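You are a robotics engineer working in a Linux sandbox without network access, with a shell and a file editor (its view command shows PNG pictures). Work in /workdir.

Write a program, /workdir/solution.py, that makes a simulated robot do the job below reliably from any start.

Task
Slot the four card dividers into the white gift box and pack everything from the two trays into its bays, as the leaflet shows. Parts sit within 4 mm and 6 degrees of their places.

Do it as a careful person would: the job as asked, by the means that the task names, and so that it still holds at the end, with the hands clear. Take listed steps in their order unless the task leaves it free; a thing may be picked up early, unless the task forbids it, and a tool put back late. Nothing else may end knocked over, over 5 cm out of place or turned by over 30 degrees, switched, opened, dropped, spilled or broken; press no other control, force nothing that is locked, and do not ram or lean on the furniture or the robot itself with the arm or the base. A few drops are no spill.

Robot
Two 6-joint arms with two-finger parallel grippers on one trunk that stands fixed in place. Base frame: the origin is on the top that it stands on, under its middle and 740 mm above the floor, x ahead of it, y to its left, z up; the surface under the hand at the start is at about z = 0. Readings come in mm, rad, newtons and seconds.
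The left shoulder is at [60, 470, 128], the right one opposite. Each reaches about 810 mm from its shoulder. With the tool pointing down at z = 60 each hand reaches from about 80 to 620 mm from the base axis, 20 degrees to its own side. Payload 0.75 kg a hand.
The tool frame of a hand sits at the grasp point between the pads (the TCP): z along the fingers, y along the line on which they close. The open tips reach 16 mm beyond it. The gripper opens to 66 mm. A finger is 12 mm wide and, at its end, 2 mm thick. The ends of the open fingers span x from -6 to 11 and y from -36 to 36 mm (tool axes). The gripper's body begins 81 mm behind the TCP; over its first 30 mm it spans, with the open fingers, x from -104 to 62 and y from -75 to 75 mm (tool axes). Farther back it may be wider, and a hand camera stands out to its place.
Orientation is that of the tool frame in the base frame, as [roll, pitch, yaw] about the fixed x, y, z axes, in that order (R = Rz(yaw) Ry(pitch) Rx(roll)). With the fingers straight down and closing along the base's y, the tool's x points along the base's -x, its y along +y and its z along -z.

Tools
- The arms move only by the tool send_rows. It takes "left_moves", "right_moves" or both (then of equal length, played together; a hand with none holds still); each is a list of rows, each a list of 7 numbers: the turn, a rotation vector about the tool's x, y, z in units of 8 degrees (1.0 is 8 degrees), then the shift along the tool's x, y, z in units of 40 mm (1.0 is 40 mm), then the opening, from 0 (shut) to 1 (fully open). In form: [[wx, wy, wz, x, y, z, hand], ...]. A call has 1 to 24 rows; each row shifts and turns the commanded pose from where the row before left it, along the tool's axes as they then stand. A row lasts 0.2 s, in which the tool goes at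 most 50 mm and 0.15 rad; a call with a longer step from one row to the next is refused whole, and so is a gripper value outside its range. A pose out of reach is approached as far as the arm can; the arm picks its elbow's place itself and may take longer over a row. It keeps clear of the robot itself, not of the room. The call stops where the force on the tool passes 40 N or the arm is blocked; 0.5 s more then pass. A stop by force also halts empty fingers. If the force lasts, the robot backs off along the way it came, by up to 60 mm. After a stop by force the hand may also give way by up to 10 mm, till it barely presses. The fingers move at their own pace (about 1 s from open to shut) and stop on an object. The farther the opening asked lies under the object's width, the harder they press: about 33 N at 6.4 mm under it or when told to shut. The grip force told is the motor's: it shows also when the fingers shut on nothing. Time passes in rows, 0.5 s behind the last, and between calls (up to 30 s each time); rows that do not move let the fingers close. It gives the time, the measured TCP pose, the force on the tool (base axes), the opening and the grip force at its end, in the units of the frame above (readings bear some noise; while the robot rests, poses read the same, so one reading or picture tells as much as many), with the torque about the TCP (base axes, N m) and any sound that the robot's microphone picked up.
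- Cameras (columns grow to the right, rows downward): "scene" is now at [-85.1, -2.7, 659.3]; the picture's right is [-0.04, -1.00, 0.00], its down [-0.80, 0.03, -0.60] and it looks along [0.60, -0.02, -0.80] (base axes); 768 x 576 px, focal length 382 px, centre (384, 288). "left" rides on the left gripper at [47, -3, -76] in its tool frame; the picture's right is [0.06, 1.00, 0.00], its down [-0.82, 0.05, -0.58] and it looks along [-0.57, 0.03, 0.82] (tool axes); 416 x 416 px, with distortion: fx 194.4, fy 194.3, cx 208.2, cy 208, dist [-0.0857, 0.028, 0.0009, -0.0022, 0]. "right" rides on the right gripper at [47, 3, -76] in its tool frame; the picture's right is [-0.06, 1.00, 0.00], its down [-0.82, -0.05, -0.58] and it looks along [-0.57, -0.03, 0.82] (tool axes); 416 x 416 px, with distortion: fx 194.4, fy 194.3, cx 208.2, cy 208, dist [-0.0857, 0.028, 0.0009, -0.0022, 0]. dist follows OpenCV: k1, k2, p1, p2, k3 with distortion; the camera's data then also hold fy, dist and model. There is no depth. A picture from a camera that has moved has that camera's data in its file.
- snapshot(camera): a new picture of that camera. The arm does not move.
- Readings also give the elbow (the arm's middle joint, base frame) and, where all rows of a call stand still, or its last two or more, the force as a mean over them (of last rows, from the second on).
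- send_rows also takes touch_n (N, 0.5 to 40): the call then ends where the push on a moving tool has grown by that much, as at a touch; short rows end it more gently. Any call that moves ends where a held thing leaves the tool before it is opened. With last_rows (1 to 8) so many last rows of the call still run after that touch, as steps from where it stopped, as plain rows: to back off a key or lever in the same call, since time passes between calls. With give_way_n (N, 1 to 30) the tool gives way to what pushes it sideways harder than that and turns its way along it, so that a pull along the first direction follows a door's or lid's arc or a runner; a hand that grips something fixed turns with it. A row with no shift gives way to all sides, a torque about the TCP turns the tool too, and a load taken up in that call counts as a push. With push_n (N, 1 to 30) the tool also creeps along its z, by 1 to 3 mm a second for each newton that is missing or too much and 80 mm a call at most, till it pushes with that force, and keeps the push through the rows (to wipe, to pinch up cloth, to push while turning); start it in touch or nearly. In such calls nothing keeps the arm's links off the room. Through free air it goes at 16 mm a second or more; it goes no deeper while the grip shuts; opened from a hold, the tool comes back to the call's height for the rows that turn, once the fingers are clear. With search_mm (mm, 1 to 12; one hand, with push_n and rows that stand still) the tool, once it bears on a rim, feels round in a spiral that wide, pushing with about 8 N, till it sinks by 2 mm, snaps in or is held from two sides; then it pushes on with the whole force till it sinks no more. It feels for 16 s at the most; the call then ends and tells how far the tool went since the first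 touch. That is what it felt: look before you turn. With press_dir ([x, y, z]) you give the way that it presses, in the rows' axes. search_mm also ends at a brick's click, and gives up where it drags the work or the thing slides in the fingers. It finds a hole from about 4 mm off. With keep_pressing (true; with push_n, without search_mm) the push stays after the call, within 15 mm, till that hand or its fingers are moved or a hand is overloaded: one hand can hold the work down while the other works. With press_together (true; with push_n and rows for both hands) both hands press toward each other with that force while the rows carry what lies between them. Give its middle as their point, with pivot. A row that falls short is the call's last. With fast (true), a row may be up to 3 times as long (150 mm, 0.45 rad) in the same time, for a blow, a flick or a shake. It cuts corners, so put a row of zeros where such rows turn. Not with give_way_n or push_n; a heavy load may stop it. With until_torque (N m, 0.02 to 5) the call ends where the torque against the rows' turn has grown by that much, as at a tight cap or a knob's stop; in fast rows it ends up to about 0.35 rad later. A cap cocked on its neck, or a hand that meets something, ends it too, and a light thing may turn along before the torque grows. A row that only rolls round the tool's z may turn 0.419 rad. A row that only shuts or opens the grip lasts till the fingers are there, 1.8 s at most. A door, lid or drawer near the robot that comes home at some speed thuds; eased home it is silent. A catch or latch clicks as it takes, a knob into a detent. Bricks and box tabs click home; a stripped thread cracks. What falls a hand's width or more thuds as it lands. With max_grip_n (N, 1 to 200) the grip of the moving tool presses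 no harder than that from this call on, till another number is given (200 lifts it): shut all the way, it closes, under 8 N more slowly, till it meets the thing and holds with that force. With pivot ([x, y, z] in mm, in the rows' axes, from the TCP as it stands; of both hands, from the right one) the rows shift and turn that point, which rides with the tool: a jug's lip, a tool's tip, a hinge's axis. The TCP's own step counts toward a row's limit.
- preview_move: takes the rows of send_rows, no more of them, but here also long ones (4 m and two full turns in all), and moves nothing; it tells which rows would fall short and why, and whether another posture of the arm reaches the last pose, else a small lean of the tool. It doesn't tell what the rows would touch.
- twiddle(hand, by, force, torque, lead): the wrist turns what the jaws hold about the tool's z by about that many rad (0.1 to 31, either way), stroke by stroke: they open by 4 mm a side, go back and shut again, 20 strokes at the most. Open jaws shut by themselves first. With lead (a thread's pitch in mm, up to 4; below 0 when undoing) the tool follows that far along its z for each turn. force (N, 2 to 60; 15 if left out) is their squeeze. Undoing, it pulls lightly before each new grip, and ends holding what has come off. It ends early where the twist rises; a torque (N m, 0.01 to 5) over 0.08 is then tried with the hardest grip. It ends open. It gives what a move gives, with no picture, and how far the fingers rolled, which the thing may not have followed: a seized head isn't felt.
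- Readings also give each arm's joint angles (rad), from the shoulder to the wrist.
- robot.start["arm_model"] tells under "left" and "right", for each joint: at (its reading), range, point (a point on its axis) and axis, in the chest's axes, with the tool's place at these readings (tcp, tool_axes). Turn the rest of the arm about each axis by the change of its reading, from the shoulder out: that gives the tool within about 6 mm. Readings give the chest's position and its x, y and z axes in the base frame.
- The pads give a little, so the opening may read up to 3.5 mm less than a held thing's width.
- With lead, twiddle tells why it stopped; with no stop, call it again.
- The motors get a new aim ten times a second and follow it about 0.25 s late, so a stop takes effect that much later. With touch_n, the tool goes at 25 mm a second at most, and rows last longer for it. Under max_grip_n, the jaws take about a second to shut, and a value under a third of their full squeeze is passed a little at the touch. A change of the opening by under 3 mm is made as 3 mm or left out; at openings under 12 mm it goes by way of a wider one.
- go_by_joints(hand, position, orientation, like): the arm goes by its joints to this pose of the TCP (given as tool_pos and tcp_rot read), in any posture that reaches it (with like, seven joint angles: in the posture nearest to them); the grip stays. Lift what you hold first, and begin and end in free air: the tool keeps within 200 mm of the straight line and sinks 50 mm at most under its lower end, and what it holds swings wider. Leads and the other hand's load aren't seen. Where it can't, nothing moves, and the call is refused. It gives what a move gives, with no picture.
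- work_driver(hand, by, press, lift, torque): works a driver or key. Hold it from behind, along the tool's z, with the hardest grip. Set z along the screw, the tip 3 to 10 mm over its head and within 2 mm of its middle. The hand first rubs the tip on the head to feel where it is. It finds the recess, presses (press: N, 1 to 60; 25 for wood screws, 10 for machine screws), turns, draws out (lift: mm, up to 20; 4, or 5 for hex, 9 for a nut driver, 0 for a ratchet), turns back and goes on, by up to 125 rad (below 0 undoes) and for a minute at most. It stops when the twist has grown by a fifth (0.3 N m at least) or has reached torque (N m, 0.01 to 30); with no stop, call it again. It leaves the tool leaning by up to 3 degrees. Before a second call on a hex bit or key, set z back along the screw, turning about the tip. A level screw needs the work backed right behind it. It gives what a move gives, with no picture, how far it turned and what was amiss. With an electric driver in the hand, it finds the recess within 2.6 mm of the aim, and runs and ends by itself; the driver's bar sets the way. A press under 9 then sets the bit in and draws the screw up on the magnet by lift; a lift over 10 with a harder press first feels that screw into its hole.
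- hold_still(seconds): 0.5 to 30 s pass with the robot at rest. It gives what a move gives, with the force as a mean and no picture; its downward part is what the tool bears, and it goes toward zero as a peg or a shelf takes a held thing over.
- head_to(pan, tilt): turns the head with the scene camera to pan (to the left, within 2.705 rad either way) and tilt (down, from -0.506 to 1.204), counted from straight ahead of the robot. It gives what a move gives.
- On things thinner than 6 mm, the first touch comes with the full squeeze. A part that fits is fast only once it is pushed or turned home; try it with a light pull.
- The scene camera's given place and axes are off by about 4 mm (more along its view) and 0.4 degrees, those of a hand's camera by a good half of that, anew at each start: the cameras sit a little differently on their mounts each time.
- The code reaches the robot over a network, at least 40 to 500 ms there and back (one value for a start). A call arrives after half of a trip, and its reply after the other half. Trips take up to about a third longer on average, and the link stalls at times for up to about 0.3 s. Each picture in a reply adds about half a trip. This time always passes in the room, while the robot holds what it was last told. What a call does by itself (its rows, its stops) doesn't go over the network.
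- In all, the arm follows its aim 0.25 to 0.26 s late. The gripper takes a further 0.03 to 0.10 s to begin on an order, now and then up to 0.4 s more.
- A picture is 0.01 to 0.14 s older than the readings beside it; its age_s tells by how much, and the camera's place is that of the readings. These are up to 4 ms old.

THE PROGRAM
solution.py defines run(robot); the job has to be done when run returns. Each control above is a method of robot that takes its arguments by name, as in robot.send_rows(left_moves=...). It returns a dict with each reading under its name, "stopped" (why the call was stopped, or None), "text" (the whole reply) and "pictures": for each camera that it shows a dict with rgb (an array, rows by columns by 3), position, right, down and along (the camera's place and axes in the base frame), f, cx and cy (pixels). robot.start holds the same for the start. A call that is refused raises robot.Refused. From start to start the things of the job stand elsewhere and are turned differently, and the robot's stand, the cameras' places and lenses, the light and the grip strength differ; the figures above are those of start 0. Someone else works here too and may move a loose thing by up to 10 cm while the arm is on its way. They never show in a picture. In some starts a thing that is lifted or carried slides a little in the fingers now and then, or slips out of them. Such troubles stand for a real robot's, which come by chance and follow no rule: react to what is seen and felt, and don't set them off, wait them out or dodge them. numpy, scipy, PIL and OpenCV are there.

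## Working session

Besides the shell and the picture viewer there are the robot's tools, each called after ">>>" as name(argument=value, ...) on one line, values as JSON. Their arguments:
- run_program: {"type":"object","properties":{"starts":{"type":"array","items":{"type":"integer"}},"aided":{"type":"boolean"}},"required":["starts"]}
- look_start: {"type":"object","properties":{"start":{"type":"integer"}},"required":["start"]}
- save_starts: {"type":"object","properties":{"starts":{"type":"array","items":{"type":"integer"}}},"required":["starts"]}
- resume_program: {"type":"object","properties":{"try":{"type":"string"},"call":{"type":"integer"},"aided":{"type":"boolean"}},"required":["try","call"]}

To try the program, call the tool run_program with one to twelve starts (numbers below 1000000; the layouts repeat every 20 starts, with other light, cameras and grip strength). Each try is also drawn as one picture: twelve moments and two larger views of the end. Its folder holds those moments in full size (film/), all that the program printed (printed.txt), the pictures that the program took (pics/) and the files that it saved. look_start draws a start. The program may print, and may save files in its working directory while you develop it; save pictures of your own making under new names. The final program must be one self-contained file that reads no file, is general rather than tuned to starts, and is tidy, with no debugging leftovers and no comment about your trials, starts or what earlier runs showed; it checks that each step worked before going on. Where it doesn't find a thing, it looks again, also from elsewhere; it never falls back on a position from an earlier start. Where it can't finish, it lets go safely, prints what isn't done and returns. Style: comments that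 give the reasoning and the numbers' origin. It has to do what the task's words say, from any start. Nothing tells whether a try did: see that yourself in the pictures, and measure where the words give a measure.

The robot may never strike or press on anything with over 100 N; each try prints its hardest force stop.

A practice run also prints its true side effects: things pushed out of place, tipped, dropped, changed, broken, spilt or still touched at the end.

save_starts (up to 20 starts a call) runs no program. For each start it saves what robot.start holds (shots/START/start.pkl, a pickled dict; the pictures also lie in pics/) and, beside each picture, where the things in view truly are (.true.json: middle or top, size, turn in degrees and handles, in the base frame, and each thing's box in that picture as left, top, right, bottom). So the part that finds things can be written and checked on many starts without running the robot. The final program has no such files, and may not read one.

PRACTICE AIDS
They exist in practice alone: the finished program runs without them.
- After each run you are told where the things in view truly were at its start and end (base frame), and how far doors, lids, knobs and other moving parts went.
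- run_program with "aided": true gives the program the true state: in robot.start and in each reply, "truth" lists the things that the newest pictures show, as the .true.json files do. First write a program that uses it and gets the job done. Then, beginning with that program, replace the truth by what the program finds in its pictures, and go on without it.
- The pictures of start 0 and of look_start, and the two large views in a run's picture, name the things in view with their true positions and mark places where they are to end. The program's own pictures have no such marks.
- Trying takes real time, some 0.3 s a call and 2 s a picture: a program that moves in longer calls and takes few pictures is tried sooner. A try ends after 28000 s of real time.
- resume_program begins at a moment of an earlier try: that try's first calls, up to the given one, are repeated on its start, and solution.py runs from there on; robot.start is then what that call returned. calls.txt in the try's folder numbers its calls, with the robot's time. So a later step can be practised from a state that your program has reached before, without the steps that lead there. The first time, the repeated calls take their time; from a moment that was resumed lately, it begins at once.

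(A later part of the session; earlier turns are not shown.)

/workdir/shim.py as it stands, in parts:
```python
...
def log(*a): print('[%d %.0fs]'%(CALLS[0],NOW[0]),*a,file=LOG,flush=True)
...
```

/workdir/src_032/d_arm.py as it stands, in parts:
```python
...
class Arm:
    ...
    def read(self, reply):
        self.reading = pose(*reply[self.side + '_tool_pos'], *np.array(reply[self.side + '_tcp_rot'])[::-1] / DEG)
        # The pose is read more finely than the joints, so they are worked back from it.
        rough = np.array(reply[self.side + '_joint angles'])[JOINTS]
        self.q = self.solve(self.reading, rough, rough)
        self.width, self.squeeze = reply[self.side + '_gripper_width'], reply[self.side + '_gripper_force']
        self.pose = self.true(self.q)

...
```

```bash
cd /workdir && cat > t92.py <<'EOF'
import sys,glob,re
for f in sorted(glob.glob('runs/%s_start*/log.txt'%sys.argv[1])):
    L=open(f).read().split('\n');kind=sys.argv[2]
    for i,l in enumerate(L):
        if 'PLACED '+kind in l:
            j=max(k for k in range(i) if '] release' in L[k]);seg=L[j:i]
            tr=[(re.findall(r'TRUE \[ *(\S+) +(\S+) +(\S+) *\] yaw (\S+) tilt (\S+) est \[ *(\S+) +(\S+)',x) or [None])[0] for x in seg if 'TRUE' in x]
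            if len(tr)<5: continue
            print(f[-10:-8],re.sub(' +',' ',L[j].split('release')[1].split('bottom')[0])[:40].ljust(40),' | '.join('%s,%s,%s y%s (%s,%s)'%(t[:4]+t[5:]) for t in tr[-3:]))
EOF
python3 t92.py 032 tube; grep -h "FINAL tube" runs/032_*/log.txt | awk '{printf "%s%s ",$5,$6}'
```

```text
40  [0. 0. 0. 0. 0. 0.]                     -222.8,77.8,14.5 y-13 (-221.1,79.4) | -223.7,78.,12.5 y-13 (-221.1,79.3) | -223.2,79.6,12.8 y-14 (-221.7,80.7)
40  [-0.1 -0.2 23.6 8. -0. 0. ]             31.5,101.4,43. y0 (32.4,102.4) | 31.2,103.5,18. y0 (32.1,101.7) | 31.1,103.6,18. y0 (31.9,104.)
40  [-0.1 -0. 19.9 0. 0. 0. ]               30.7,57.3,38.1 y2 (31.8,57.7) | 30.8,57.3,18.1 y1 (31.5,58.) | 30.8,57.2,18.1 y0 (30.9,57.)
41  [-0. -0.2 22.3 8. -0. -0. ]             32.6,102.8,40.2 y0 (32.4,102.5) | 31.7,103.8,18.2 y0 (32.7,102.6) | 31.6,103.8,18.3 y0 (31.8,103.7)
41  [-0.1 -0. 17.6 0. 0. 0. ]               31.7,57.7,36.3 y0 (32.1,58.2) | 30.7,57.7,18.3 y0 (32.4,58.) | 30.6,57.8,18.3 y0 (31.4,58.2)
42  [0. 0. 0. 0. 0. 0.]                     -184.8,43.4,13.9 y0 (-184.,44.6) | -184.8,43.4,12.9 y0 (-184.,44.6) | -184.8,43.5,13.1 y0 (-184.8,43.8)
42  [-0.1 -0.2 22. 8. -0. 0. ]              31.3,101.9,42.3 y0 (31.8,102.) | 31.4,102.9,18.3 y0 (31.8,102.) | 31.3,103.,18.4 y0 (30.9,103.4)
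42  [-0.1 -0. 17.6 0. 0. 0. ]               32.1,57.9,35.2 y0 (31.8,58.4) | 31.2,58.,18.2 y0 (31.8,58.3) | 31.1,58.,18.2 y0 (31.7,58.)
43  [-0.1 -0.2 27.8 8. 0. 0. ]              31.9,102.4,45.8 y0 (32.6,102.9) | 31.1,101.4,17.8 y-1 (32.6,103.) | 30.7,101.5,17.9 y0 (30.6,103.)
43  [-0.1 -0. 15.2 0. 0. 0. ]               32.1,57.4,33. y0 (32.6,57.9) | 32.1,58.4,18. y0 (32.4,58.) | 32.,58.4,18. y0 (31.5,59.1)
44  [-0.1 -0.2 23.1 8. 0. 0. ]              32.3,103.3,43.1 y0 (31.8,103.2) | 30.3,104.2,18.1 y1 (31.8,103.1) | 30.3,104.2,18.1 y1 (31.6,104.8)
44  [-0. -0. 19.3 0. 0. 0. ]                31.7,56.,34.2 y0 (32.3,56.9) | 30.7,55.9,18.2 y0 (32.3,57.2) | 30.6,56.,18.2 y0 (31.2,57.1)
45  [-0. -0.2 24.9 8. -0. 0. ]              31.2,101.9,43. y-1 (31.6,102.8) | 30.2,103.,18. y1 (31.4,102.6) | 30.2,103.,18.1 y1 (31.3,103.2)
45  [ 0. -0. 17.6 0. 0. 0. ]                30.3,57.9,35.2 y0 (31.2,57.7) | 30.3,57.9,18.2 y0 (31.2,57.7) | 30.2,57.9,18.2 y0 (31.2,57.8)
46  [0. 0. 0. 0. 0. 0.]                     -191.9,44.5,16.5 y2 (-191.,44.5) | -192.9,44.5,13.5 y2 (-191.4,44.6) | -192.6,45.5,13.6 y1 (-192.2,44.9)
46  [-0. -0.2 23.6 8. -0. 0. ]              31.8,103.4,40.8 y0 (33.,103.3) | 31.8,105.4,17.8 y0 (32.7,103.2) | 31.7,105.4,17.9 y0 (31.7,104.9)
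46  [-0. 0. 14.6 0. 0. 0. ]                 32.8,58.3,35.1 y0 (33.,57.6) | 32.8,58.3,18.1 y0 (33.6,58.3) | 32.8,58.3,18.2 y0 (32.4,58.4)
47  [0. 0. 0. 0. 0. 0.]                     -196.2,55.7,13.7 y-5 (-195.6,55.7) | -197.2,55.8,12.7 y-5 (-195.7,55.5) | -197.2,55.5,12.9 y-5 (-196.9,56.1)
47  [-0.1 -0.2 22.3 8. 0. -0. ]             31.7,102.3,41.1 y1 (32.1,102.8) | 30.9,103.4,18. y1 (32.1,102.9) | 30.9,103.4,18. y1 (31.7,104.4)
47  [-0.1 0. 16.4 0. 0. 0. ]                31.,57.1,36.2 y0 (31.8,57.9) | 31.1,57.1,18.2 y0 (31.9,58.) | 31.,57.1,18.2 y0 (30.6,58.)
48  [-0.1 -0.2 23. 8. 0. -0. ]              31.8,103.,41.2 y1 (32.7,102.2) | 30.9,102.1,18.2 y1 (32.6,102.2) | 30.8,102.1,18.3 y1 (31.3,102.6)
48  [-0.1 -0. 15.8 0. 0. 0. ]               31.6,59.2,36.1 y0 (32.,58.6) | 30.6,58.2,18.1 y0 (31.9,58.3) | 30.6,58.2,18.1 y0 (31.4,58.4)
50  [-0. -0.2 26.5 8. -0. -0. ]             31.6,103.4,45.9 y0 (32.2,103.1) | 31.6,104.4,17.9 y0 (32.2,103.2) | 31.7,104.4,18. y0 (31.5,104.4)
50  [-0. -0. 18.7 0. 0. 0. ]                31.6,58.4,37.8 y0 (31.9,57.7) | 31.6,58.3,17.8 y0 (31.3,57.8) | 31.7,58.3,17.8 y0 (31.5,58.1)
51  [-0.1 -0.2 24.5 8. -0. -0. ]            31.2,102.9,39.8 y1 (31.9,102.5) | 31.2,104.9,17.8 y1 (32.3,102.2) | 31.2,104.9,17.8 y1 (31.9,104.4)
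51  [-0.1 0. 17.6 0. 0. 0. ]                31.3,58.9,36.9 y0 (31.7,58.4) | 29.4,58.8,17.9 y0 (31.5,58.4) | 29.4,58.9,17.9 y0 (30.8,58.6)
[31.558.2 [31.5 [31.858.9 [31.9 [31.258.6 [30.8 [32.259.1 [31.8 [31.257.6 [31.2 [31.4 [31.58.4 [31.7 [33.58.7 [32.58.1 [30.9 [31.358.6 [31.5 [31.58.6 [31.4 [30.858.7 [31.8 
```

```bash
cd /workdir && wc -l src/*.py && cat src/a_geom.py src/c_things.py src/d_arm.py
```

```text
   255 src/a_geom.py
   178 src/b_view.py
   127 src/c_things.py
   210 src/d_arm.py
   125 src/e_find.py
   314 src/f_world.py
   151 src/g_rig.py
   255 src/h_survey.py
   311 src/i_plan.py
   319 src/j_skills.py
   150 src/k_job.py
  2395 total
import collections
import functools
import itertools

import cv2
import numpy as np
from scipy.linalg import block_diag
from scipy.spatial import ConvexHull, KDTree
from scipy.spatial.transform import Rotation

DEG = np.pi / 180


class Trouble(Exception):
    """A step did not work out; the text says which."""


# ----------------------------------------------------------------------------
# Poses: 4 x 4 matrices, lengths in mm
# ----------------------------------------------------------------------------
def pose(x=0.0, y=0.0, z=0.0, yaw=0.0, pitch=0.0, roll=0.0):
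    """A pose from a place and from turns in degrees (roll first, yaw last)."""
    T = np.eye(4)
    T[:3, :3] = Rotation.from_euler('xyz', [roll, pitch, yaw], degrees=True).as_matrix()
    T[:3, 3] = x, y, z
    return T


def inv(T):
    out = np.eye(4)
    out[:3, :3] = T[:3, :3].T
    out[:3, 3] = -T[:3, :3].T @ T[:3, 3]
    return out


def apply(T, points):
    return np.asarray(points, float) @ T[:3, :3].T + T[:3, 3]


def twist(step):
    """The pose of a small step: a shift in mm and a rotation vector."""
    T = np.eye(4)
    T[:3, :3] = cv2.Rodrigues(np.array(step[3:], float))[0]
    T[:3, 3] = step[:3]
    return T


def step_of(T):
    return np.r_[T[:3, 3], Rotation.from_matrix(T[:3, :3]).as_rotvec()]


def adjoint(T):
    """Turns a small step of the frame T into the same motion of the frame it is given in."""
    out = np.zeros((6, 6))
    out[:3, :3] = out[3:, 3:] = T[:3, :3]
    out[:3, 3:] = np.cross(T[:3, 3], T[:3, :3].T).T
    return out


def shifted(T, shift):
    out = T.copy()
    out[:3, 3] += shift
    return out


def raised(T, height):
    return shifted(T, (0, 0, height))


def between(A, B, share):
    return A @ twist(share * step_of(inv(A) @ B))


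def apart(A, B):
    """The distance in mm and the angle in degrees between two poses."""
    step = step_of(inv(A) @ B)
    return np.linalg.norm(step[:3]), np.linalg.norm(step[3:]) / DEG


def yaw_of(T):
    return np.arctan2(T[1, 0], T[0, 0]) / DEG


def tilt_of(T):
    return np.arccos(np.clip(T[2, 2], -1, 1)) / DEG


def unit(v):
    return v / np.maximum(np.linalg.norm(v, axis=-1, keepdims=True), 1e-9)


def spread(shift, turn):
    """The covariance of a step, from standard deviations in mm and in degrees."""
    return np.diag(np.r_[np.broadcast_to(shift, 3), np.broadcast_to(turn, 3) * DEG] ** 2)


def seen_from(T, frame, doubt):
    """The covariance of a step of T, from that of a frame that moves with it."""
    change = adjoint(inv(T) @ frame)
    return change @ doubt @ change.T


def about(point, turn):
    """The motion that turns about a point."""
    return pose(*point) @ turn @ inv(pose(*point))


# ----------------------------------------------------------------------------
# Shapes: every thing is a few convex solids with a rough colour
# ----------------------------------------------------------------------------
class Solid:
    """The convex hull of some points, with samples along its edges."""

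    def __init__(self, points, colour=(30, 30, 30), spacing=2.0):
        self.points = np.array(points, float)
        self.colour, self.spacing = np.array(colour, float), spacing
        hull = ConvexHull(self.points)
        self.planes = np.unique(np.round(hull.equations, 5) + 0.0, axis=0)
        self.low, self.high = self.points.min(0), self.points.max(0)
        self.middle = (self.low + self.high) / 2
        self.radius = np.linalg.norm(self.points - self.middle, axis=1).max()
        rows = []
        for face, (corners, beside) in enumerate(zip(hull.simplices, hull.neighbors)):
            for k, other in enumerate(beside):
                n1, n2 = hull.equations[face, :3], hull.equations[other, :3]
                if other < face or n1 @ n2 > 0.9999:
                    continue
                a, b = np.delete(corners, k)
                length = np.linalg.norm(self.points[a] - self.points[b])
                count = max(1, int(round(length / spacing)))
                rows += [[a, b, (i + 0.5) / count, length / count, *n1, *n2] for i in range(count)]
        self.samples = np.array(rows)

    def edges(self):
        """Rows of place, direction, length, and the normals of the two faces."""
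        a, b = (self.points[self.samples[:, k].astype(int)] for k in (0, 1))
        return np.c_[a + (b - a) * self.samples[:, 2:3], unit(b - a), self.samples[:, 3:]]

    def enter(self, origin, rays):
        """How far along each ray it is hit (inf: missed), and the normal there."""
        outside = self.planes[:, :3] @ origin + self.planes[:, 3]
        slope = rays @ self.planes[:, :3].T
        slope[np.abs(slope) < 1e-9] = 1e-9
        far = -outside / slope
        way_in = np.where(slope < 0, far, -np.inf)
        face = way_in.argmax(1)
        near = way_in[np.arange(len(rays)), face]
        hit = (near > 0) & (near <= np.where(slope > 0, far, np.inf).min(1))
        return np.where(hit, near, np.inf), self.planes[face, :3]


def block(xs, ys, zs, colour=(30, 30, 30), round_off=0.0, spacing=2.0):
    """A cuboid; its edges may be rounded off with a radius."""
    if not round_off:
        return Solid(list(itertools.product(xs, ys, zs)), colour, spacing)
    ball = np.maximum(np.eye(3), np.tan(22.5 * DEG))
    limits = np.sort([xs, ys, zs], axis=1)
    points = []
    for corner in itertools.product((0, 1), repeat=3):
        sign = 2 * np.array(corner) - 1
        points += [limits[range(3), corner] + sign * round_off * (b - 1) for b in ball]
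    return Solid(points, colour, spacing)


def ring(rx, ry, count=20):
    turn = (np.arange(count) + 0.5) * 2 * np.pi / count
    return np.c_[rx * np.cos(turn), ry * np.sin(turn)]


def turned(profile, colour, y=0.0):
    """A round solid about z, from (radius, height) pairs."""
    return Solid([(u, y + v, z) for r, z in profile for u, v in ring(r, r)], colour)


class Shape:
    """A round shape doesn't show a turn about its z. A glossy face mirrors what lies behind it, and so
    vanishes, when it is seen at a grazing angle: one whose sine is under `gloss`. In a search, its hue
    may be off by `tolerance`; that has to be small for plain card, which has nearly the table's hue."""

    def __init__(self, solids, is_round=False, gloss=0.0, tolerance=0.2):
        self.solids, self.is_round, self.gloss, self.tolerance = solids, is_round, gloss, tolerance
        self.edges = np.vstack([s.edges() for s in solids])
        self.corners = np.vstack([s.points for s in solids])
        self.frame = np.vstack([self.corners, self.edges[:, :3]])
        self.low, self.high = self.corners.min(0), self.corners.max(0)
        self.middle = (self.low + self.high) / 2
        self.radius = np.linalg.norm(self.corners - self.middle, axis=1).max()

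    def distance(self, points, limit):
        """How far the nearest of the points lies outside (below 0: inside), up to a limit."""
        points = points[((points > self.low - limit) & (points < self.high + limit)).all(1)]
        for solid in self.solids if len(points) else ():
            near = points[((points > solid.low - limit) & (points < solid.high + limit)).all(1)]
            if len(near):
                limit = min(limit, (near @ solid.planes[:, :3].T + solid.planes[:, 3]).max(1).min())
        return limit


def joined(bodies):
    """One shape from several (shape, pose) bodies."""
    return Shape([Solid(apply(T, solid.points), solid.colour, solid.spacing) for shape, T in bodies
                  for solid in shape.solids])


def lowest(shape, T):
    return apply(T, shape.corners)[:, 2].min()


def gap(some, others, limit=10.0):
    """The least distance between two lists of (shape, pose) bodies, up to a limit."""
    for (a, A), (b, B) in itertools.product(some, others):
        T = inv(B) @ A
        middle = apply(T, a.middle)
        if np.linalg.norm(middle - np.clip(middle, b.low, b.high)) < a.radius + max(limit, 0):
            reach = max(limit, 0.1)
            limit = min(limit, b.distance(apply(T, a.frame), reach), a.distance(apply(inv(T), b.frame), reach))
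    return limit


def near_sphere(origin, rays, middle, radius):
    to = middle - origin
    along = rays @ to
    return (to @ to - along ** 2 < radius ** 2) & (along > -radius)


TABLE = (175, 143, 80)
DARK = 20.0  # added to colours before their log, so that grain in black parts makes no edges


def cast(bodies, origin, rays):
    """Trace unit rays through (shape, pose) bodies and onto the table.

    Gives the depth, the number of the body hit (-1: none), the log of the colour there, and how much
    the face looks up. The light comes from above, so that makes it brighter.
    """
    depth = np.where(rays[:, 2] < -1e-3, -origin[2] / np.minimum(rays[:, 2], -1e-3), np.inf)
    owner, up = np.full(len(rays), -1), np.ones(len(rays))
    colour = np.tile(TABLE, (len(rays), 1)).astype(float)
    for number, (shape, T) in enumerate(bodies):
        close = np.flatnonzero(near_sphere(origin, rays, apply(T, shape.middle), shape.radius))
        if not len(close):
            continue
        start, local = apply(inv(T), origin), rays[close] @ T[:3, :3]
        for solid in shape.solids:
            near = near_sphere(start, local, solid.middle, solid.radius)
            if near.any():
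                far, normal = solid.enter(start, local[near])
                first = (far < depth[close[near]]) & ((normal * local[near]).sum(1) < -shape.gloss)
                some = close[near][first]
                depth[some], owner[some] = far[first], number
                colour[some], up[some] = solid.colour, np.maximum(normal[first] @ T[2, :3], 0)
    light = np.log(colour * (0.55 + 0.45 * up)[:, None] + DARK)
    # In front of the trays the table is bare, and upright faces of white or black things take on its tan.
    tanned = (np.minimum(depth, 1e4) * rays[:, 0] < 185 - origin[0]) & (np.ptp(colour, axis=1) < 30)
    return depth, owner, light + (0.4 * (1 - up) * tanned)[:, None] * (np.log(TABLE) - light), up


# ----------------------------------------------------------------------------
# The kit. Sizes are measured from close pictures. Each frame has its origin in the middle of
# the thing's underside, with the axes it has in the packed box: x to the back, y to the left.
# ----------------------------------------------------------------------------
WHITE, BOARD, CARD, BLACK = (235, 230, 220), (255, 246, 230), (215, 185, 140), (45, 43, 40)
BOX_X, BOX_Y, RIM, WALL = 95.0, 129.5, 62.0, 2.5
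FLOOR = 4.0                                   # of the box and of the trays
SLOTS_Y, SLOT_X = (81.3, 34.3, -56.8), -27.5  # the middles between the pairs of guide ribs
CARD_TOP = FLOOR + 36
HOLES = (-16.1, 16.1)                         # of the insert
RACK_PITCH = 32.3                             # from one divider to the next, on their tray
LEAFLET = 500.0                               # its stand begins behind the trays, this far from the robot


def box_shape():
    x, y = BOX_X - WALL, BOX_Y - WALL
    solids = [block((-x, x), (-y, y), (0, FLOOR), (205, 198, 185), spacing=20)]
    for s in (-1, 1):
        solids += [block((s * x, s * BOX_X), (-BOX_Y, BOX_Y), (0, RIM), BOARD),
                   block((-BOX_X, BOX_X), (s * y, s * BOX_Y), (0, RIM), BOARD)]
        for k in (-1, 1):
            solids += [block((s * x, s * (x - 3)), (slot + 2.4 * k, slot + 4.8 * k), (FLOOR, CARD_TOP), WHITE)
                       for slot in SLOTS_Y]
            solids.append(block((SLOT_X + 2.4 * k, SLOT_X + 4.8 * k), (s * y, s * (y - 3)), (FLOOR, CARD_TOP), WHITE))
    return Shape(solids)


def tray_shape(with_rack=False):
    """The rack holds each of the four dividers between two pairs of low posts."""
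    solids = [block((-139, 139), (-139, 139), (0, FLOOR), (98, 88, 78), spacing=20)]
    for s in (-1, 1):
        solids += [block((s * 133.2, s * 140), (-137, 137), (0, 11), (92, 64, 45), 2, 4),
                   block((-137, 137), (s * 133.2, s * 140), (0, 11), (92, 64, 45), 2, 4)]
        solids += [block((x + 2 * s, x + 6 * s), (y - 6, y + 6), (FLOOR, 16), (92, 64, 45), spacing=4)
                   for x in 115 - RACK_PITCH * np.arange(4 * with_rack) for y in (62, -73)]
    return Shape(solids)


def short_divider_shape():
    """It has a notch from above, with a flared mouth, where the long divider crosses."""
    solids = [block((-91.3, 91.3), (-1.5, 1.5), (0, 18), CARD)]
    for s in (-1, 1):
        side = [(s * 91.3, 1), (s * 91.3, 36), (SLOT_X + s * 2.2, 1), (SLOT_X + s * 2.2, 33), (SLOT_X + s * 3.9, 36)]
        solids.append(Solid([(x, y, z) for x, z in side for y in (-1.5, 1.5)], CARD))
    return Shape(solids, tolerance=0.07)


def long_divider_shape():
    """It has three slits from below."""
    ends = [126] + [slot + s * 2.2 for slot in SLOTS_Y for s in (1, -1)] + [-126]
    return Shape([block((-1.5, 1.5), (-126, 126), (18, 36), CARD)]
                 + [block((-1.5, 1.5), ends[i:i + 2], (0, 35), CARD) for i in (0, 2, 4, 6)], tolerance=0.07)


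TUBE_AXIS = pose(1.1, 0, 10.3, pitch=4.7)  # as it lies, it slopes down from the cap to the crimp


def tube_shape():
    profiles = [(-56.3, 11.3), (-55.6, 12), (-38, 12), (-36.8, 10.5)], [(-36.8, 10.5), (-34.5, 12.25)]
    cap, shoulder = ([(x, u, v) for x, r in profile for u, v in ring(r, r)] for profile in profiles)
    crimp = list(itertools.product([55.1], (-19.5, 19.5), (-0.2, 0.2)))
    return Shape([Solid(apply(TUBE_AXIS, cap), BLACK), Solid(apply(TUBE_AXIS, shoulder + crimp), WHITE)])


def cable_shape():
    """An oval coil of twelve pieces with a black strap across it. As a spiral, it is thicker on one side."""
    def section(turn):
        way = np.array([np.cos(turn), np.sin(turn)])
        outer, inner = (27.5, 18.5) * way + (0, 1), (20, 12) * way + (0.5, -1)
        return [(*spot, z) for side, top in ((outer, outer - way), (inner, inner + way))
                for spot, z in ((top, 1), (side, 3), (side, 14.5), (top, 16.5))]
    coil = [Solid(section(k * np.pi / 6) + section((k + 1) * np.pi / 6), (225, 218, 198)) for k in range(12)]
    return Shape(coil + [block((-4.9, 4.9), (-19.3, 19.3), (0.7, 17.3), BLACK, 2)])


def brick(length, width, height, colour, round_off=0.0):
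    return block((-length / 2, length / 2), (-width / 2, width / 2), (0, height), colour, round_off)


def towel_shape():
    towel = brick(108, 40.6, 18, (255, 250, 240), 4)
    band = [(x, y * 1.01, z * 1.01) for x in (-12, 12) for _, y, z in towel.points]
    return Shape([towel, Solid(band, (210, 168, 110))])


SHAPES = {
    'box': box_shape(),
    'tray': tray_shape(),
    'tray with rack': tray_shape(with_rack=True),
    'short divider': short_divider_shape(),
    'long divider': long_divider_shape(),
    'tube': tube_shape(),
    'charger': Shape([brick(48, 32.3, 24, WHITE, 2.1)]),
    # The insert's two holes are drawn as dark discs.
    'insert': Shape([brick(54, 66, 30, (215, 188, 140))]
                    + [turned([(15.5, 29), (15.5, 30.1)], (95, 75, 50), y) for y in HOLES]),
    'dental kit': Shape([brick(112, 27, 16.5, (88, 150, 130))]),
    'comb': Shape([brick(112, 27, 16.5, (215, 135, 150))]),
    'cotton buds': Shape([brick(112, 27, 16.5, (130, 165, 75))]),
    'cable': cable_shape(),
    'tea': Shape([brick(54, 38, 30, (220, 195, 50))]),
    'towel': towel_shape(),
    'battery': Shape([block((-42, 42), (-14.05, -13), (6, 56), (175, 178, 175), spacing=100),  # its label
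                      brick(100.5, 28, 64, (72, 110, 195), 4.6)], gloss=0.12),
    'bottle': Shape([turned([(13, 0), (14.1, 1), (14.1, 55), (9.5, 66)], (170, 95, 48)),
                     turned([(10, 66), (10, 83.7), (9.7, 84)], BLACK),
                     turned([(14.2, 11.5), (14.2, 43.5)], (255, 230, 175))], is_round=True),
}
DIVIDERS, CARTONS = ('short divider', 'long divider'), ('dental kit', 'comb', 'cotton buds')
FURNITURE = ('box', 'tray')
LARGE = 160.0  # only their shapes have a greater radius

# Most shapes are the same after half a turn, so marks have to tell a thing's sides apart. A mark is a line with plain
# places on either side, than which it is darker by a share. Its lack counts against a pose, unless glare can hide it.
Mark = collections.namedtuple('Mark', 'first last aside darker lack', defaults=(0.3, 0.2))
MARKS = {
    'short divider': [Mark((SLOT_X, 0, 21), (SLOT_X, 0, 33), (8, 0, 0))],                  # the notch
    'long divider': [Mark((0, y, 3), (0, y, 15), (0, 8, 0)) for y in SLOTS_Y],             # the slits
    'tube': [Mark((-9, -4, 20), (-9, 4, 20), (-8, 0, 0.5))],                               # the bar code
    'charger': [Mark((-24, -3, 9), (-24, 3, 9), (0, 11, 0)),                               # the socket
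                *(Mark((6, y, 24), (18, y, 24), (0, 4, 0), 0.1, 0) for y in (-6.3, 6.3))],  # the folded pins
    'tea': [Mark((-13, y, 30), (13, y, 30), (0, 11.5, 0)) for y in (1.3, -5.3)],           # the print
    **dict.fromkeys(CARTONS, [Mark((-12, y, 16.5), (12, y, 16.5), (40, 1, 0)) for y in (1.5, -5.3)]),
    'battery': [Mark((0, -14, 15), (0, -14, 49), (45, 0, 0), -0.4)],                       # the label
}


# ----------------------------------------------------------------------------
# The arms
# ----------------------------------------------------------------------------
OPEN = 66.0
TIP = 16.0                           # the fingertips lie this far beyond the TCP
DOWN = np.diag([-1.0, 1.0, -1.0, 1.0])  # the tool pointing down, closing along y
JOINTS = [0, 1, 3, 4, 5, 6]          # the third of the seven readings is no joint on this arm
STIFFNESS = np.array([80, 80, 80, 10, 10, 10])  # N m a rad, from the forces read against the joints' lag


def finger_shape(side, swell=0.0):
    """One finger, measured from its pad. It is a wedge: 10 mm wide and sharp at the tip."""
    def level(z, x0, x1, y0, y1):
        return [(x, side * y, z) for x in (x0 - swell, x1 + swell) for y in (y0 - swell / 2, y1 + swell)]
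    tip, waist = level(TIP + swell, -1.3, 8.9, 0.5, 0.8), level(-25, -16, 16.8, 4.1, 19.9)
    return Shape([Solid(tip + waist),
                  Solid(waist + level(-38, -22, 27, 5, 25) + level(-57, -28, 27, 6, 26) + level(-78, -18, 18, 6, 26),
                        spacing=6)])


def finger_bulk(side):
    """The room that a finger needs, measured by pushing it against an edge at several depths."""
    levels = ((TIP, -6, 10, 1.8), (-34, -20, 21, 19.5), (-57, -28, 27, 26), (-78, -18, 18, 26))
    return Shape([Solid([(x, side * y, z) for z, x0, x1, thick in levels for x in (x0, x1) for y in (0, thick)])])


FINGERS = {side: finger_shape(side) for side in (-1, 1)}
FINGER_BULKS = {side: finger_bulk(side) for side in (-1, 1)}
FINGER_BLINDS = {side: finger_shape(side, 1.2) for side in (-1, 1)}  # what they hide, with a margin
# The gripper's body, the wrist, and the housing that stands out on the side away from the camera.
PALM = Shape([block((-36, 36), (-77, 77), (-114, -76), spacing=8), block((-34, 34), (-34, 34), (-230, -114), spacing=8),
              block((-106, -30), (-30, 30), (-165, -81), spacing=8)])
LENS = Shape([block((30, 63), (-18, 18), (-92, -68), spacing=8)])
LINK = Shape([block((-45, 45), (-45, 45), (-30, 336), spacing=40)])  # the upper arm and the forearm, 306 and 300 mm
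# The foot and the mast of the scene camera, between the arms. The robot keeps its hands off them, as preview_move tells.
MAST = Shape([block((-90, 30), (-30, 30), (0, 160), spacing=15), block((-120, -20), (-30, 30), (160, 700), spacing=15)])
SHOULDER = Shape([block((-55, 55), (-55, 55), (0, 170), spacing=15)])


def hand_bodies(T, opening, fingers=FINGER_BULKS):
    return [(fingers[s], T @ pose(y=s * opening / 2)) for s in (-1, 1)] + [(PALM, T), (LENS, T)]


def link_between(a, b):
    T = np.eye(4)
    T[:3, 2], T[:3, 3] = unit(b - a), a
    T[:3, 0] = unit(np.cross(T[:3, 2], (0.01, 0.01, 1)))
    T[:3, 1] = np.cross(T[:3, 2], T[:3, 0])
    return LINK, T


def glide(A, B, share):
    """A tool pose between two. Turning by yaw keeps the wrist off the end of its range."""
    a, b = (Rotation.from_matrix((T @ DOWN)[:3, :3]).as_euler('xyz', degrees=True) for T in (A, B))
    roll, pitch, yaw = a + share * (b - a)
    return pose(*(A[:3, 3] + share * (B[:3, 3] - A[:3, 3])), yaw, pitch, roll) @ DOWN


class Arm:
    """An arm's geometry, where it truly is, and how it trails its command.

    `error` is what the pictures have taught: the offsets of the six joint readings, then a step
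    each for the arm's foot, for the camera's mount, and for what is left over near this posture.
    """

    def __init__(self, side, start, at):
        self.side, self.sign, self.at = side, 1 if side == 'left' else -1, at
        model, chest = start['arm_model'][side], np.array(start['chest position'], float)
        self.zero = np.array(model['at'])[JOINTS]
        self.limits = np.array(model['range'])[JOINTS]
        self.points = np.array(model['point'])[JOINTS] + chest
        self.axes = unit(np.array(model['axis'])[JOINTS])
        self.tool = pose(*(model['tcp'] + chest))
        self.tool[:3, :3] = Rotation.from_matrix(np.array(model['tool_axes']).T).as_matrix()
        self.foot = pose(*self.points[0, :2])
        self.error = np.zeros(24)
        self.read(start)
        self.mount = inv(self.reading) @ View(start['pictures'][side]).T
        self.aim, self.opening = None, OPEN  # what was last commanded: joint angles (None: unknown) and mm
        # Friction: a joint trails its command by `sag`, plus or minus `stick` by the way it last went
        # (`heading`, -1 to 1). In rad, measured with small steps. The shoulder carries the arm's weight.
        self.sag = np.array([0, -22, -4.5, 0, -1.5, 0]) / 1000
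        self.stick = np.array([2.5, 20, 7.5, 2.5, 3, 3]) / 1000
        self.heading = np.zeros(6)

    def read(self, reply):
        self.reading = pose(*reply[self.side + '_tool_pos'], *np.array(reply[self.side + '_tcp_rot'])[::-1] / DEG)
        # The pose is read more finely than the joints, so they are worked back from it.
        rough = np.array(reply[self.side + '_joint angles'])[JOINTS]
        self.q = self.solve(self.reading, rough, rough)
        self.width, self.squeeze = reply[self.side + '_gripper_width'], reply[self.side + '_gripper_force']
        self.pose = self.true(self.q)

    def chain(self, q):
        """The tool's pose, and a point on each joint's axis and its direction."""
        T, points, axes = np.eye(4), [], []
        for point, axis, angle in zip(self.points, self.axes, q - self.zero):
            points.append(apply(T, point))
            axes.append(T[:3, :3] @ axis)
            link = twist(np.r_[0, 0, 0, axis * angle])
            link[:3, 3] = point - link[:3, :3] @ point
            T = T @ link
        return T @ self.tool, np.array(points), np.array(axes)

    def jacobian(self, q):
        """The tool's pose and its step, in its own axes, for a turn of each joint."""
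        T, points, axes = self.chain(q)
        return T, np.c_[np.cross(axes, T[:3, 3] - points) @ T[:3, :3], axes @ T[:3, :3]].T

    def solve(self, target, q, otherwise=None):
        """The joint angles for a pose by the arm's model, from a guess, if there are any."""
        for _ in range(25):
            T, J = self.jacobian(q)
            change = np.linalg.solve(J, step_of(inv(T) @ target))
            q = q + change * min(1, 0.4 / (np.abs(change).max() + 1e-12))
            if np.abs(change).max() < 2e-5:
                return q
        return otherwise

    def stand(self):
        return self.foot @ twist(self.error[6:12]) @ inv(self.foot)

    def true(self, q):
        return self.stand() @ self.chain(q + self.error[:6])[0] @ twist(self.error[18:])

    def camera(self):
        return self.pose @ self.mount @ twist(self.error[12:18])

    def nominal(self, T):
        return inv(self.stand()) @ T @ inv(twist(self.error[18:]))

    def wrist(self, T):
        """The way from the shoulder to the wrist, for a true pose."""
        return apply(self.nominal(T) @ inv(self.tool), self.points[4]) - self.points[1]

    def stretch(self, T):
        """The arm is straight at 606 mm."""
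        return np.linalg.norm(self.wrist(T))

    def elbow_out(self, T):
        """How far the elbow swings out sideways beyond the shoulder, as it does when the arm folds."""
        x, y, z = self.wrist(T)
        rise = np.arctan2(z, np.hypot(x, y)) + np.arccos(min(1.0, self.stretch(T) / 606))
        return 306 * np.cos(rise) * self.sign * y / np.hypot(x, y)

    def has_room(self, T):
        """Whether elbow and wrist stay off the trunk, and off the wall that stands 180 mm beside the shoulder."""
        x, y, z = self.wrist(T)
        return self.elbow_out(T) < 70 and x > -70 and self.sign * y < 80 and z > 0 and np.hypot(x, y) > 90

    def joints_for(self, T, guess=None, margin=0.05):
        """The joint readings at which the tool is truly at a pose; None if it can't get there."""
        if self.stretch(T) > 596:
            return None
        q = self.solve(self.nominal(T), (self.q if guess is None else guess) + self.error[:6])
        if q is None:
            return None
        q = q - self.error[:6]
        return q if ((q > self.limits[:, 0] + margin) & (q < self.limits[:, 1] - margin)).all() else None

    def bodies(self, fingers=FINGER_BULKS):
        points = apply(self.stand(), self.chain(self.q + self.error[:6])[1])
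        return (hand_bodies(self.pose, self.width, fingers)
                + [link_between(points[1], points[2]), link_between(points[2], points[4])])

    def aims_along(self, waypoints, pace):
        """Joint commands, one a row, that lead through true poses in spite of the friction."""
        aims, q, here = [], self.q, self.pose
        for there in waypoints:
            distance, angle = apart(here, there)
            count = int(np.ceil(max(distance / pace, angle / (pace / 5.5), 1e-6)))
            # Longer stretches start and end gently.
            shares = np.arange(1, count + 1) / count if count < 3 else np.r_[np.arange(count) + 0.5, count] / count
            for share in shares:
                goal = self.joints_for(glide(here, there, share), q)
                if goal is None:
                    raise Trouble('the %s arm cannot reach %s' % (self.side, there[:3, 3].round()))
                # A joint that has only a little way to go gets only a part of its friction made up for.
                turn = np.clip((goal - q) / (0.002, 0.002, 0.003, 0.004, 0.004, 0.004), -1, 1)
                self.heading += np.abs(turn) * (np.sign(turn) - self.heading)
                aims.append(goal + self.sag + self.stick * self.heading)
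                q = goal
            here = there
        return aims

    def lead_for(self, force):
        """By how much the commands must lead the joints for the fingertips to exert a force in N."""
        T, points, axes = self.chain(self.q)
        return np.cross(axes, apply(T, (0, 0, TIP)) - points) @ force / 1000 / STIFFNESS

    def rows_for(self, aims):
        """Each command as a step from the one before, split where it is too long for one row."""
        rows = []
        for aim in aims:
            A, B = self.chain(self.aim)[0], self.chain(aim)[0]
            distance, angle = apart(A, B)
            count = int(np.ceil(max(distance / 49, angle / 8.4, 1e-6)))
            poses = [between(A, B, k / count) for k in range(count + 1)]
            rows += [step_of(inv(a) @ b) for a, b in zip(poses, poses[1:])]
            self.aim = aim
        return [[*(step[3:] / (8 * DEG)), *(step[:3] / 40)] for step in rows]

    def learn_lag(self):
        """After a free move, take in a part of the lag that was not foreseen; much of it is chance."""
        news = np.clip(self.aim - self.q - self.sag - self.stick * self.heading, -0.012, 0.012)
        share = np.array([0, 0.5, 0, 0, 0, 0]) * np.abs(self.heading)
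        self.sag += 0.4 * (1 - share) * news
        self.stick += 0.4 * share * news * np.sign(self.heading)
```

```bash
cd /workdir && cat src/g_rig.py
```

```text
# ----------------------------------------------------------------------------
# Moving and looking
# ----------------------------------------------------------------------------
FINGERTIPS = np.array([(x, y, TIP) for x in (-6, 9) for y in (-15, 15)], float)
CLEAR = 118.0  # the height at which things travel: 30 mm over the bottles, the tallest things here
PRESS = 3.0    # N: several times the weight of what is dragged, and far too little to dent a carton


def within_reach(arm, T):
    """A pose, drawn in toward the shoulder as far as needed, or moved off it: a wall stands beside the elbow."""
    inward = unit(np.r_[arm.points[1, :2] - T[:2, 3], 0])
    while arm.stretch(T) > 588 and np.linalg.norm(arm.points[1, :2] - T[:2, 3]) > 100:
        T = shifted(T, 3 * inward)
    while arm.elbow_out(T) > 50:
        T = shifted(T, (1.5, -2.5 * arm.sign, 0))
    return T


class Rig:
    def __init__(self, robot):
        self.robot, self.world = robot, World(robot.start)
        self.arms = self.world.arms

    def other(self, arm):
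        return self.arms[arm is self.arms[0]]

    def held(self, arm):
        return next((thing for thing in self.world.things if thing.holder is arm), None)

    def call(self, control, **arguments):
        try:
            reply = getattr(self.robot, control)(**arguments)
        except self.robot.Refused as refusal:
            raise Trouble('%s was refused: %s' % (control, refusal))
        for arm in self.arms:
            before = arm.pose
            arm.read(reply)
            self.world.moved(arm, before)
        return reply

    def anchor(self, arm):
        """Rows go on from the last command, which a stop leaves unknown. This gives a known one."""
        aim = arm.solve(raised(arm.reading, 5), arm.q, arm.q) + arm.sag
        T = arm.chain(aim)[0]
        self.call('go_by_joints', hand=arm.side, position=T[:3, 3].tolist(),
                  orientation=Rotation.from_matrix(T[:3, :3]).as_euler('xyz').tolist(),
                  like=np.insert(arm.q, 2, 0).tolist())
        arm.aim, arm.heading = aim, np.zeros(6)

    def send(self, arm, waypoints, pace=40.0, force=(0, 0, 0), **options):
        """Through true poses, at a pace in mm a row. Two still rows at the end let the joints come to rest."""
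        if arm.aim is None:
            self.anchor(arm)
        aims = [aim + arm.lead_for(force) for aim in arm.aims_along(waypoints, pace)]
        rows = [[*map(float, row), arm.opening / OPEN] for row in arm.rows_for(aims) + [[0] * 6] * 2]
        last, arm.aim = arm.aim, None
        for first in range(0, len(rows), 24):
            reply = self.call('send_rows', **{arm.side + '_moves': rows[first:first + 24]}, **options)
            if reply['stopped'] or 'out of reach' in reply['text']:
                raise Trouble('the %s arm was stopped: %s' % (arm.side, reply['stopped'] or 'out of reach'))
        arm.aim = last

    def move(self, arm, waypoints, pace=40.0):
        self.send(arm, waypoints, pace)
        arm.learn_lag()

    def creep(self, arm, T, step=6.0):
        """Go down to a pose in short steps, correcting on the way. Tells how far above it the hand stays.

        Corrections that ride on a steady descent hold the line to about 0.4 mm. The hand is soft, so
        it meets things with a few newtons only; two steps in a row that fall well short show that.
        """
        poor = 0
        for _ in range(int(abs(arm.pose[2, 3] - T[2, 3]) / step) + 5):
            left = arm.pose[2, 3] - T[2, 3]
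            height = left * (1 - 1 / np.ceil(left / step - 0.2)) if left > step else 0.0
            self.move(arm, [raised(T, height)], pace=step / 2.5)
            short = arm.pose[2, 3] - T[2, 3] - height
            poor = poor + 1 if short > (left - height) * 0.6 else 0
            if poor == 2 or (height == 0 and short < 1.0):
                break
        return arm.pose[2, 3] - T[2, 3]

    def drag(self, arm, shift):
        """Press the fingertips on what lies under them and draw them along. Tells how far they went.

        The pull grows by what the soft arm gives over the way that is left, so it can't overshoot.
        """
        force = np.array([0, 0, -PRESS])
        self.send(arm, [raised(arm.pose, -1)], force=force)
        first = arm.pose
        for _ in range(14):
            went = (apply(arm.pose, (0, 0, TIP)) - apply(first, (0, 0, TIP))) * (1, 1, 0)
            if (shift - went) @ unit(shift) < 0.3 or np.linalg.norm(force[:2]) > PRESS:
                break
            self.send(arm, [shifted(first, shift)], 1.5, force)
            force += 0.14 * unit(shift - went) * max(1.5, np.linalg.norm(shift - went))
        self.send(arm, [arm.pose], force=(0, 0, -PRESS))
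        return went

    def fingers(self, arm, opening, force=None):
        arm.opening = min(opening, OPEN)
        self.send(arm, [], **({} if force is None else {'max_grip_n': force}))

    def extremes(self, arm):
        """The fingertips and the corners of what they hold, in the tool's axes."""
        thing = self.held(arm)
        return FINGERTIPS if thing is None else np.r_[FINGERTIPS, apply(thing.local, thing.shape.corners)]

    def above(self, arm, T, height):
        """A pose, raised if need be till the hand and its load are all above a height."""
        return within_reach(arm, raised(T, max(0.0, height - apply(T, self.extremes(arm))[:, 2].min())))

    def travel(self, arm, T):
        """Up, across at a clear height, and down to a pose."""
        A, B = (self.above(arm, X, CLEAR) for X in (arm.pose, T))
        way = [glide(A, B, share) for share in (0.25, 0.5, 0.75)]
        self.move(arm, [A, *(within_reach(arm, X) for X in way if arm.elbow_out(X) > 55), B, T])

    def park(self, arm):
        """Beside its tray, where the hand hides nothing from the scene camera."""
        T = pose(300, arm.sign * 500, 230) @ DOWN
        if apart(arm.pose, T)[0] > 30:
            self.travel(arm, T)

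    def picture(self, arm):
        name = 'scene' if arm is None else arm.side
        return self.robot.snapshot(camera=name)['pictures'][name]

    def look(self, arm):
        return self.world.look(self.picture(arm), arm)

    def follow(self, arms, thing, doubt=None, perches=(), least=0.0):
        """Look from some hands. Pick up a thing's trail if it has shifted within a doubt, or what is under it has.

        The thing counts as lost if its match stays under `least`.
        """
        world, pictures = self.world, [self.picture(arm) for arm in arms]
        views, ground = world.look_together(pictures, arms), world.ground(thing.middle)
        if ground and world.support(ground, 100) < 0.45:
            if world.chase(views, ground, resting(ground.shape, ground.pose, 12, 3)):
                views = world.look_together(pictures, arms)
            if world.support(ground, 100) < 0.28:
                raise Trouble('the %s is not where it was' % ground.kind)
        if doubt is not None and world.chase(views, thing, doubt, perches):
            world.look_together(pictures, arms)
        if world.support(thing) < least:
            thing.lost = True
            raise Trouble('the %s is not where it should be' % thing.kind)
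```

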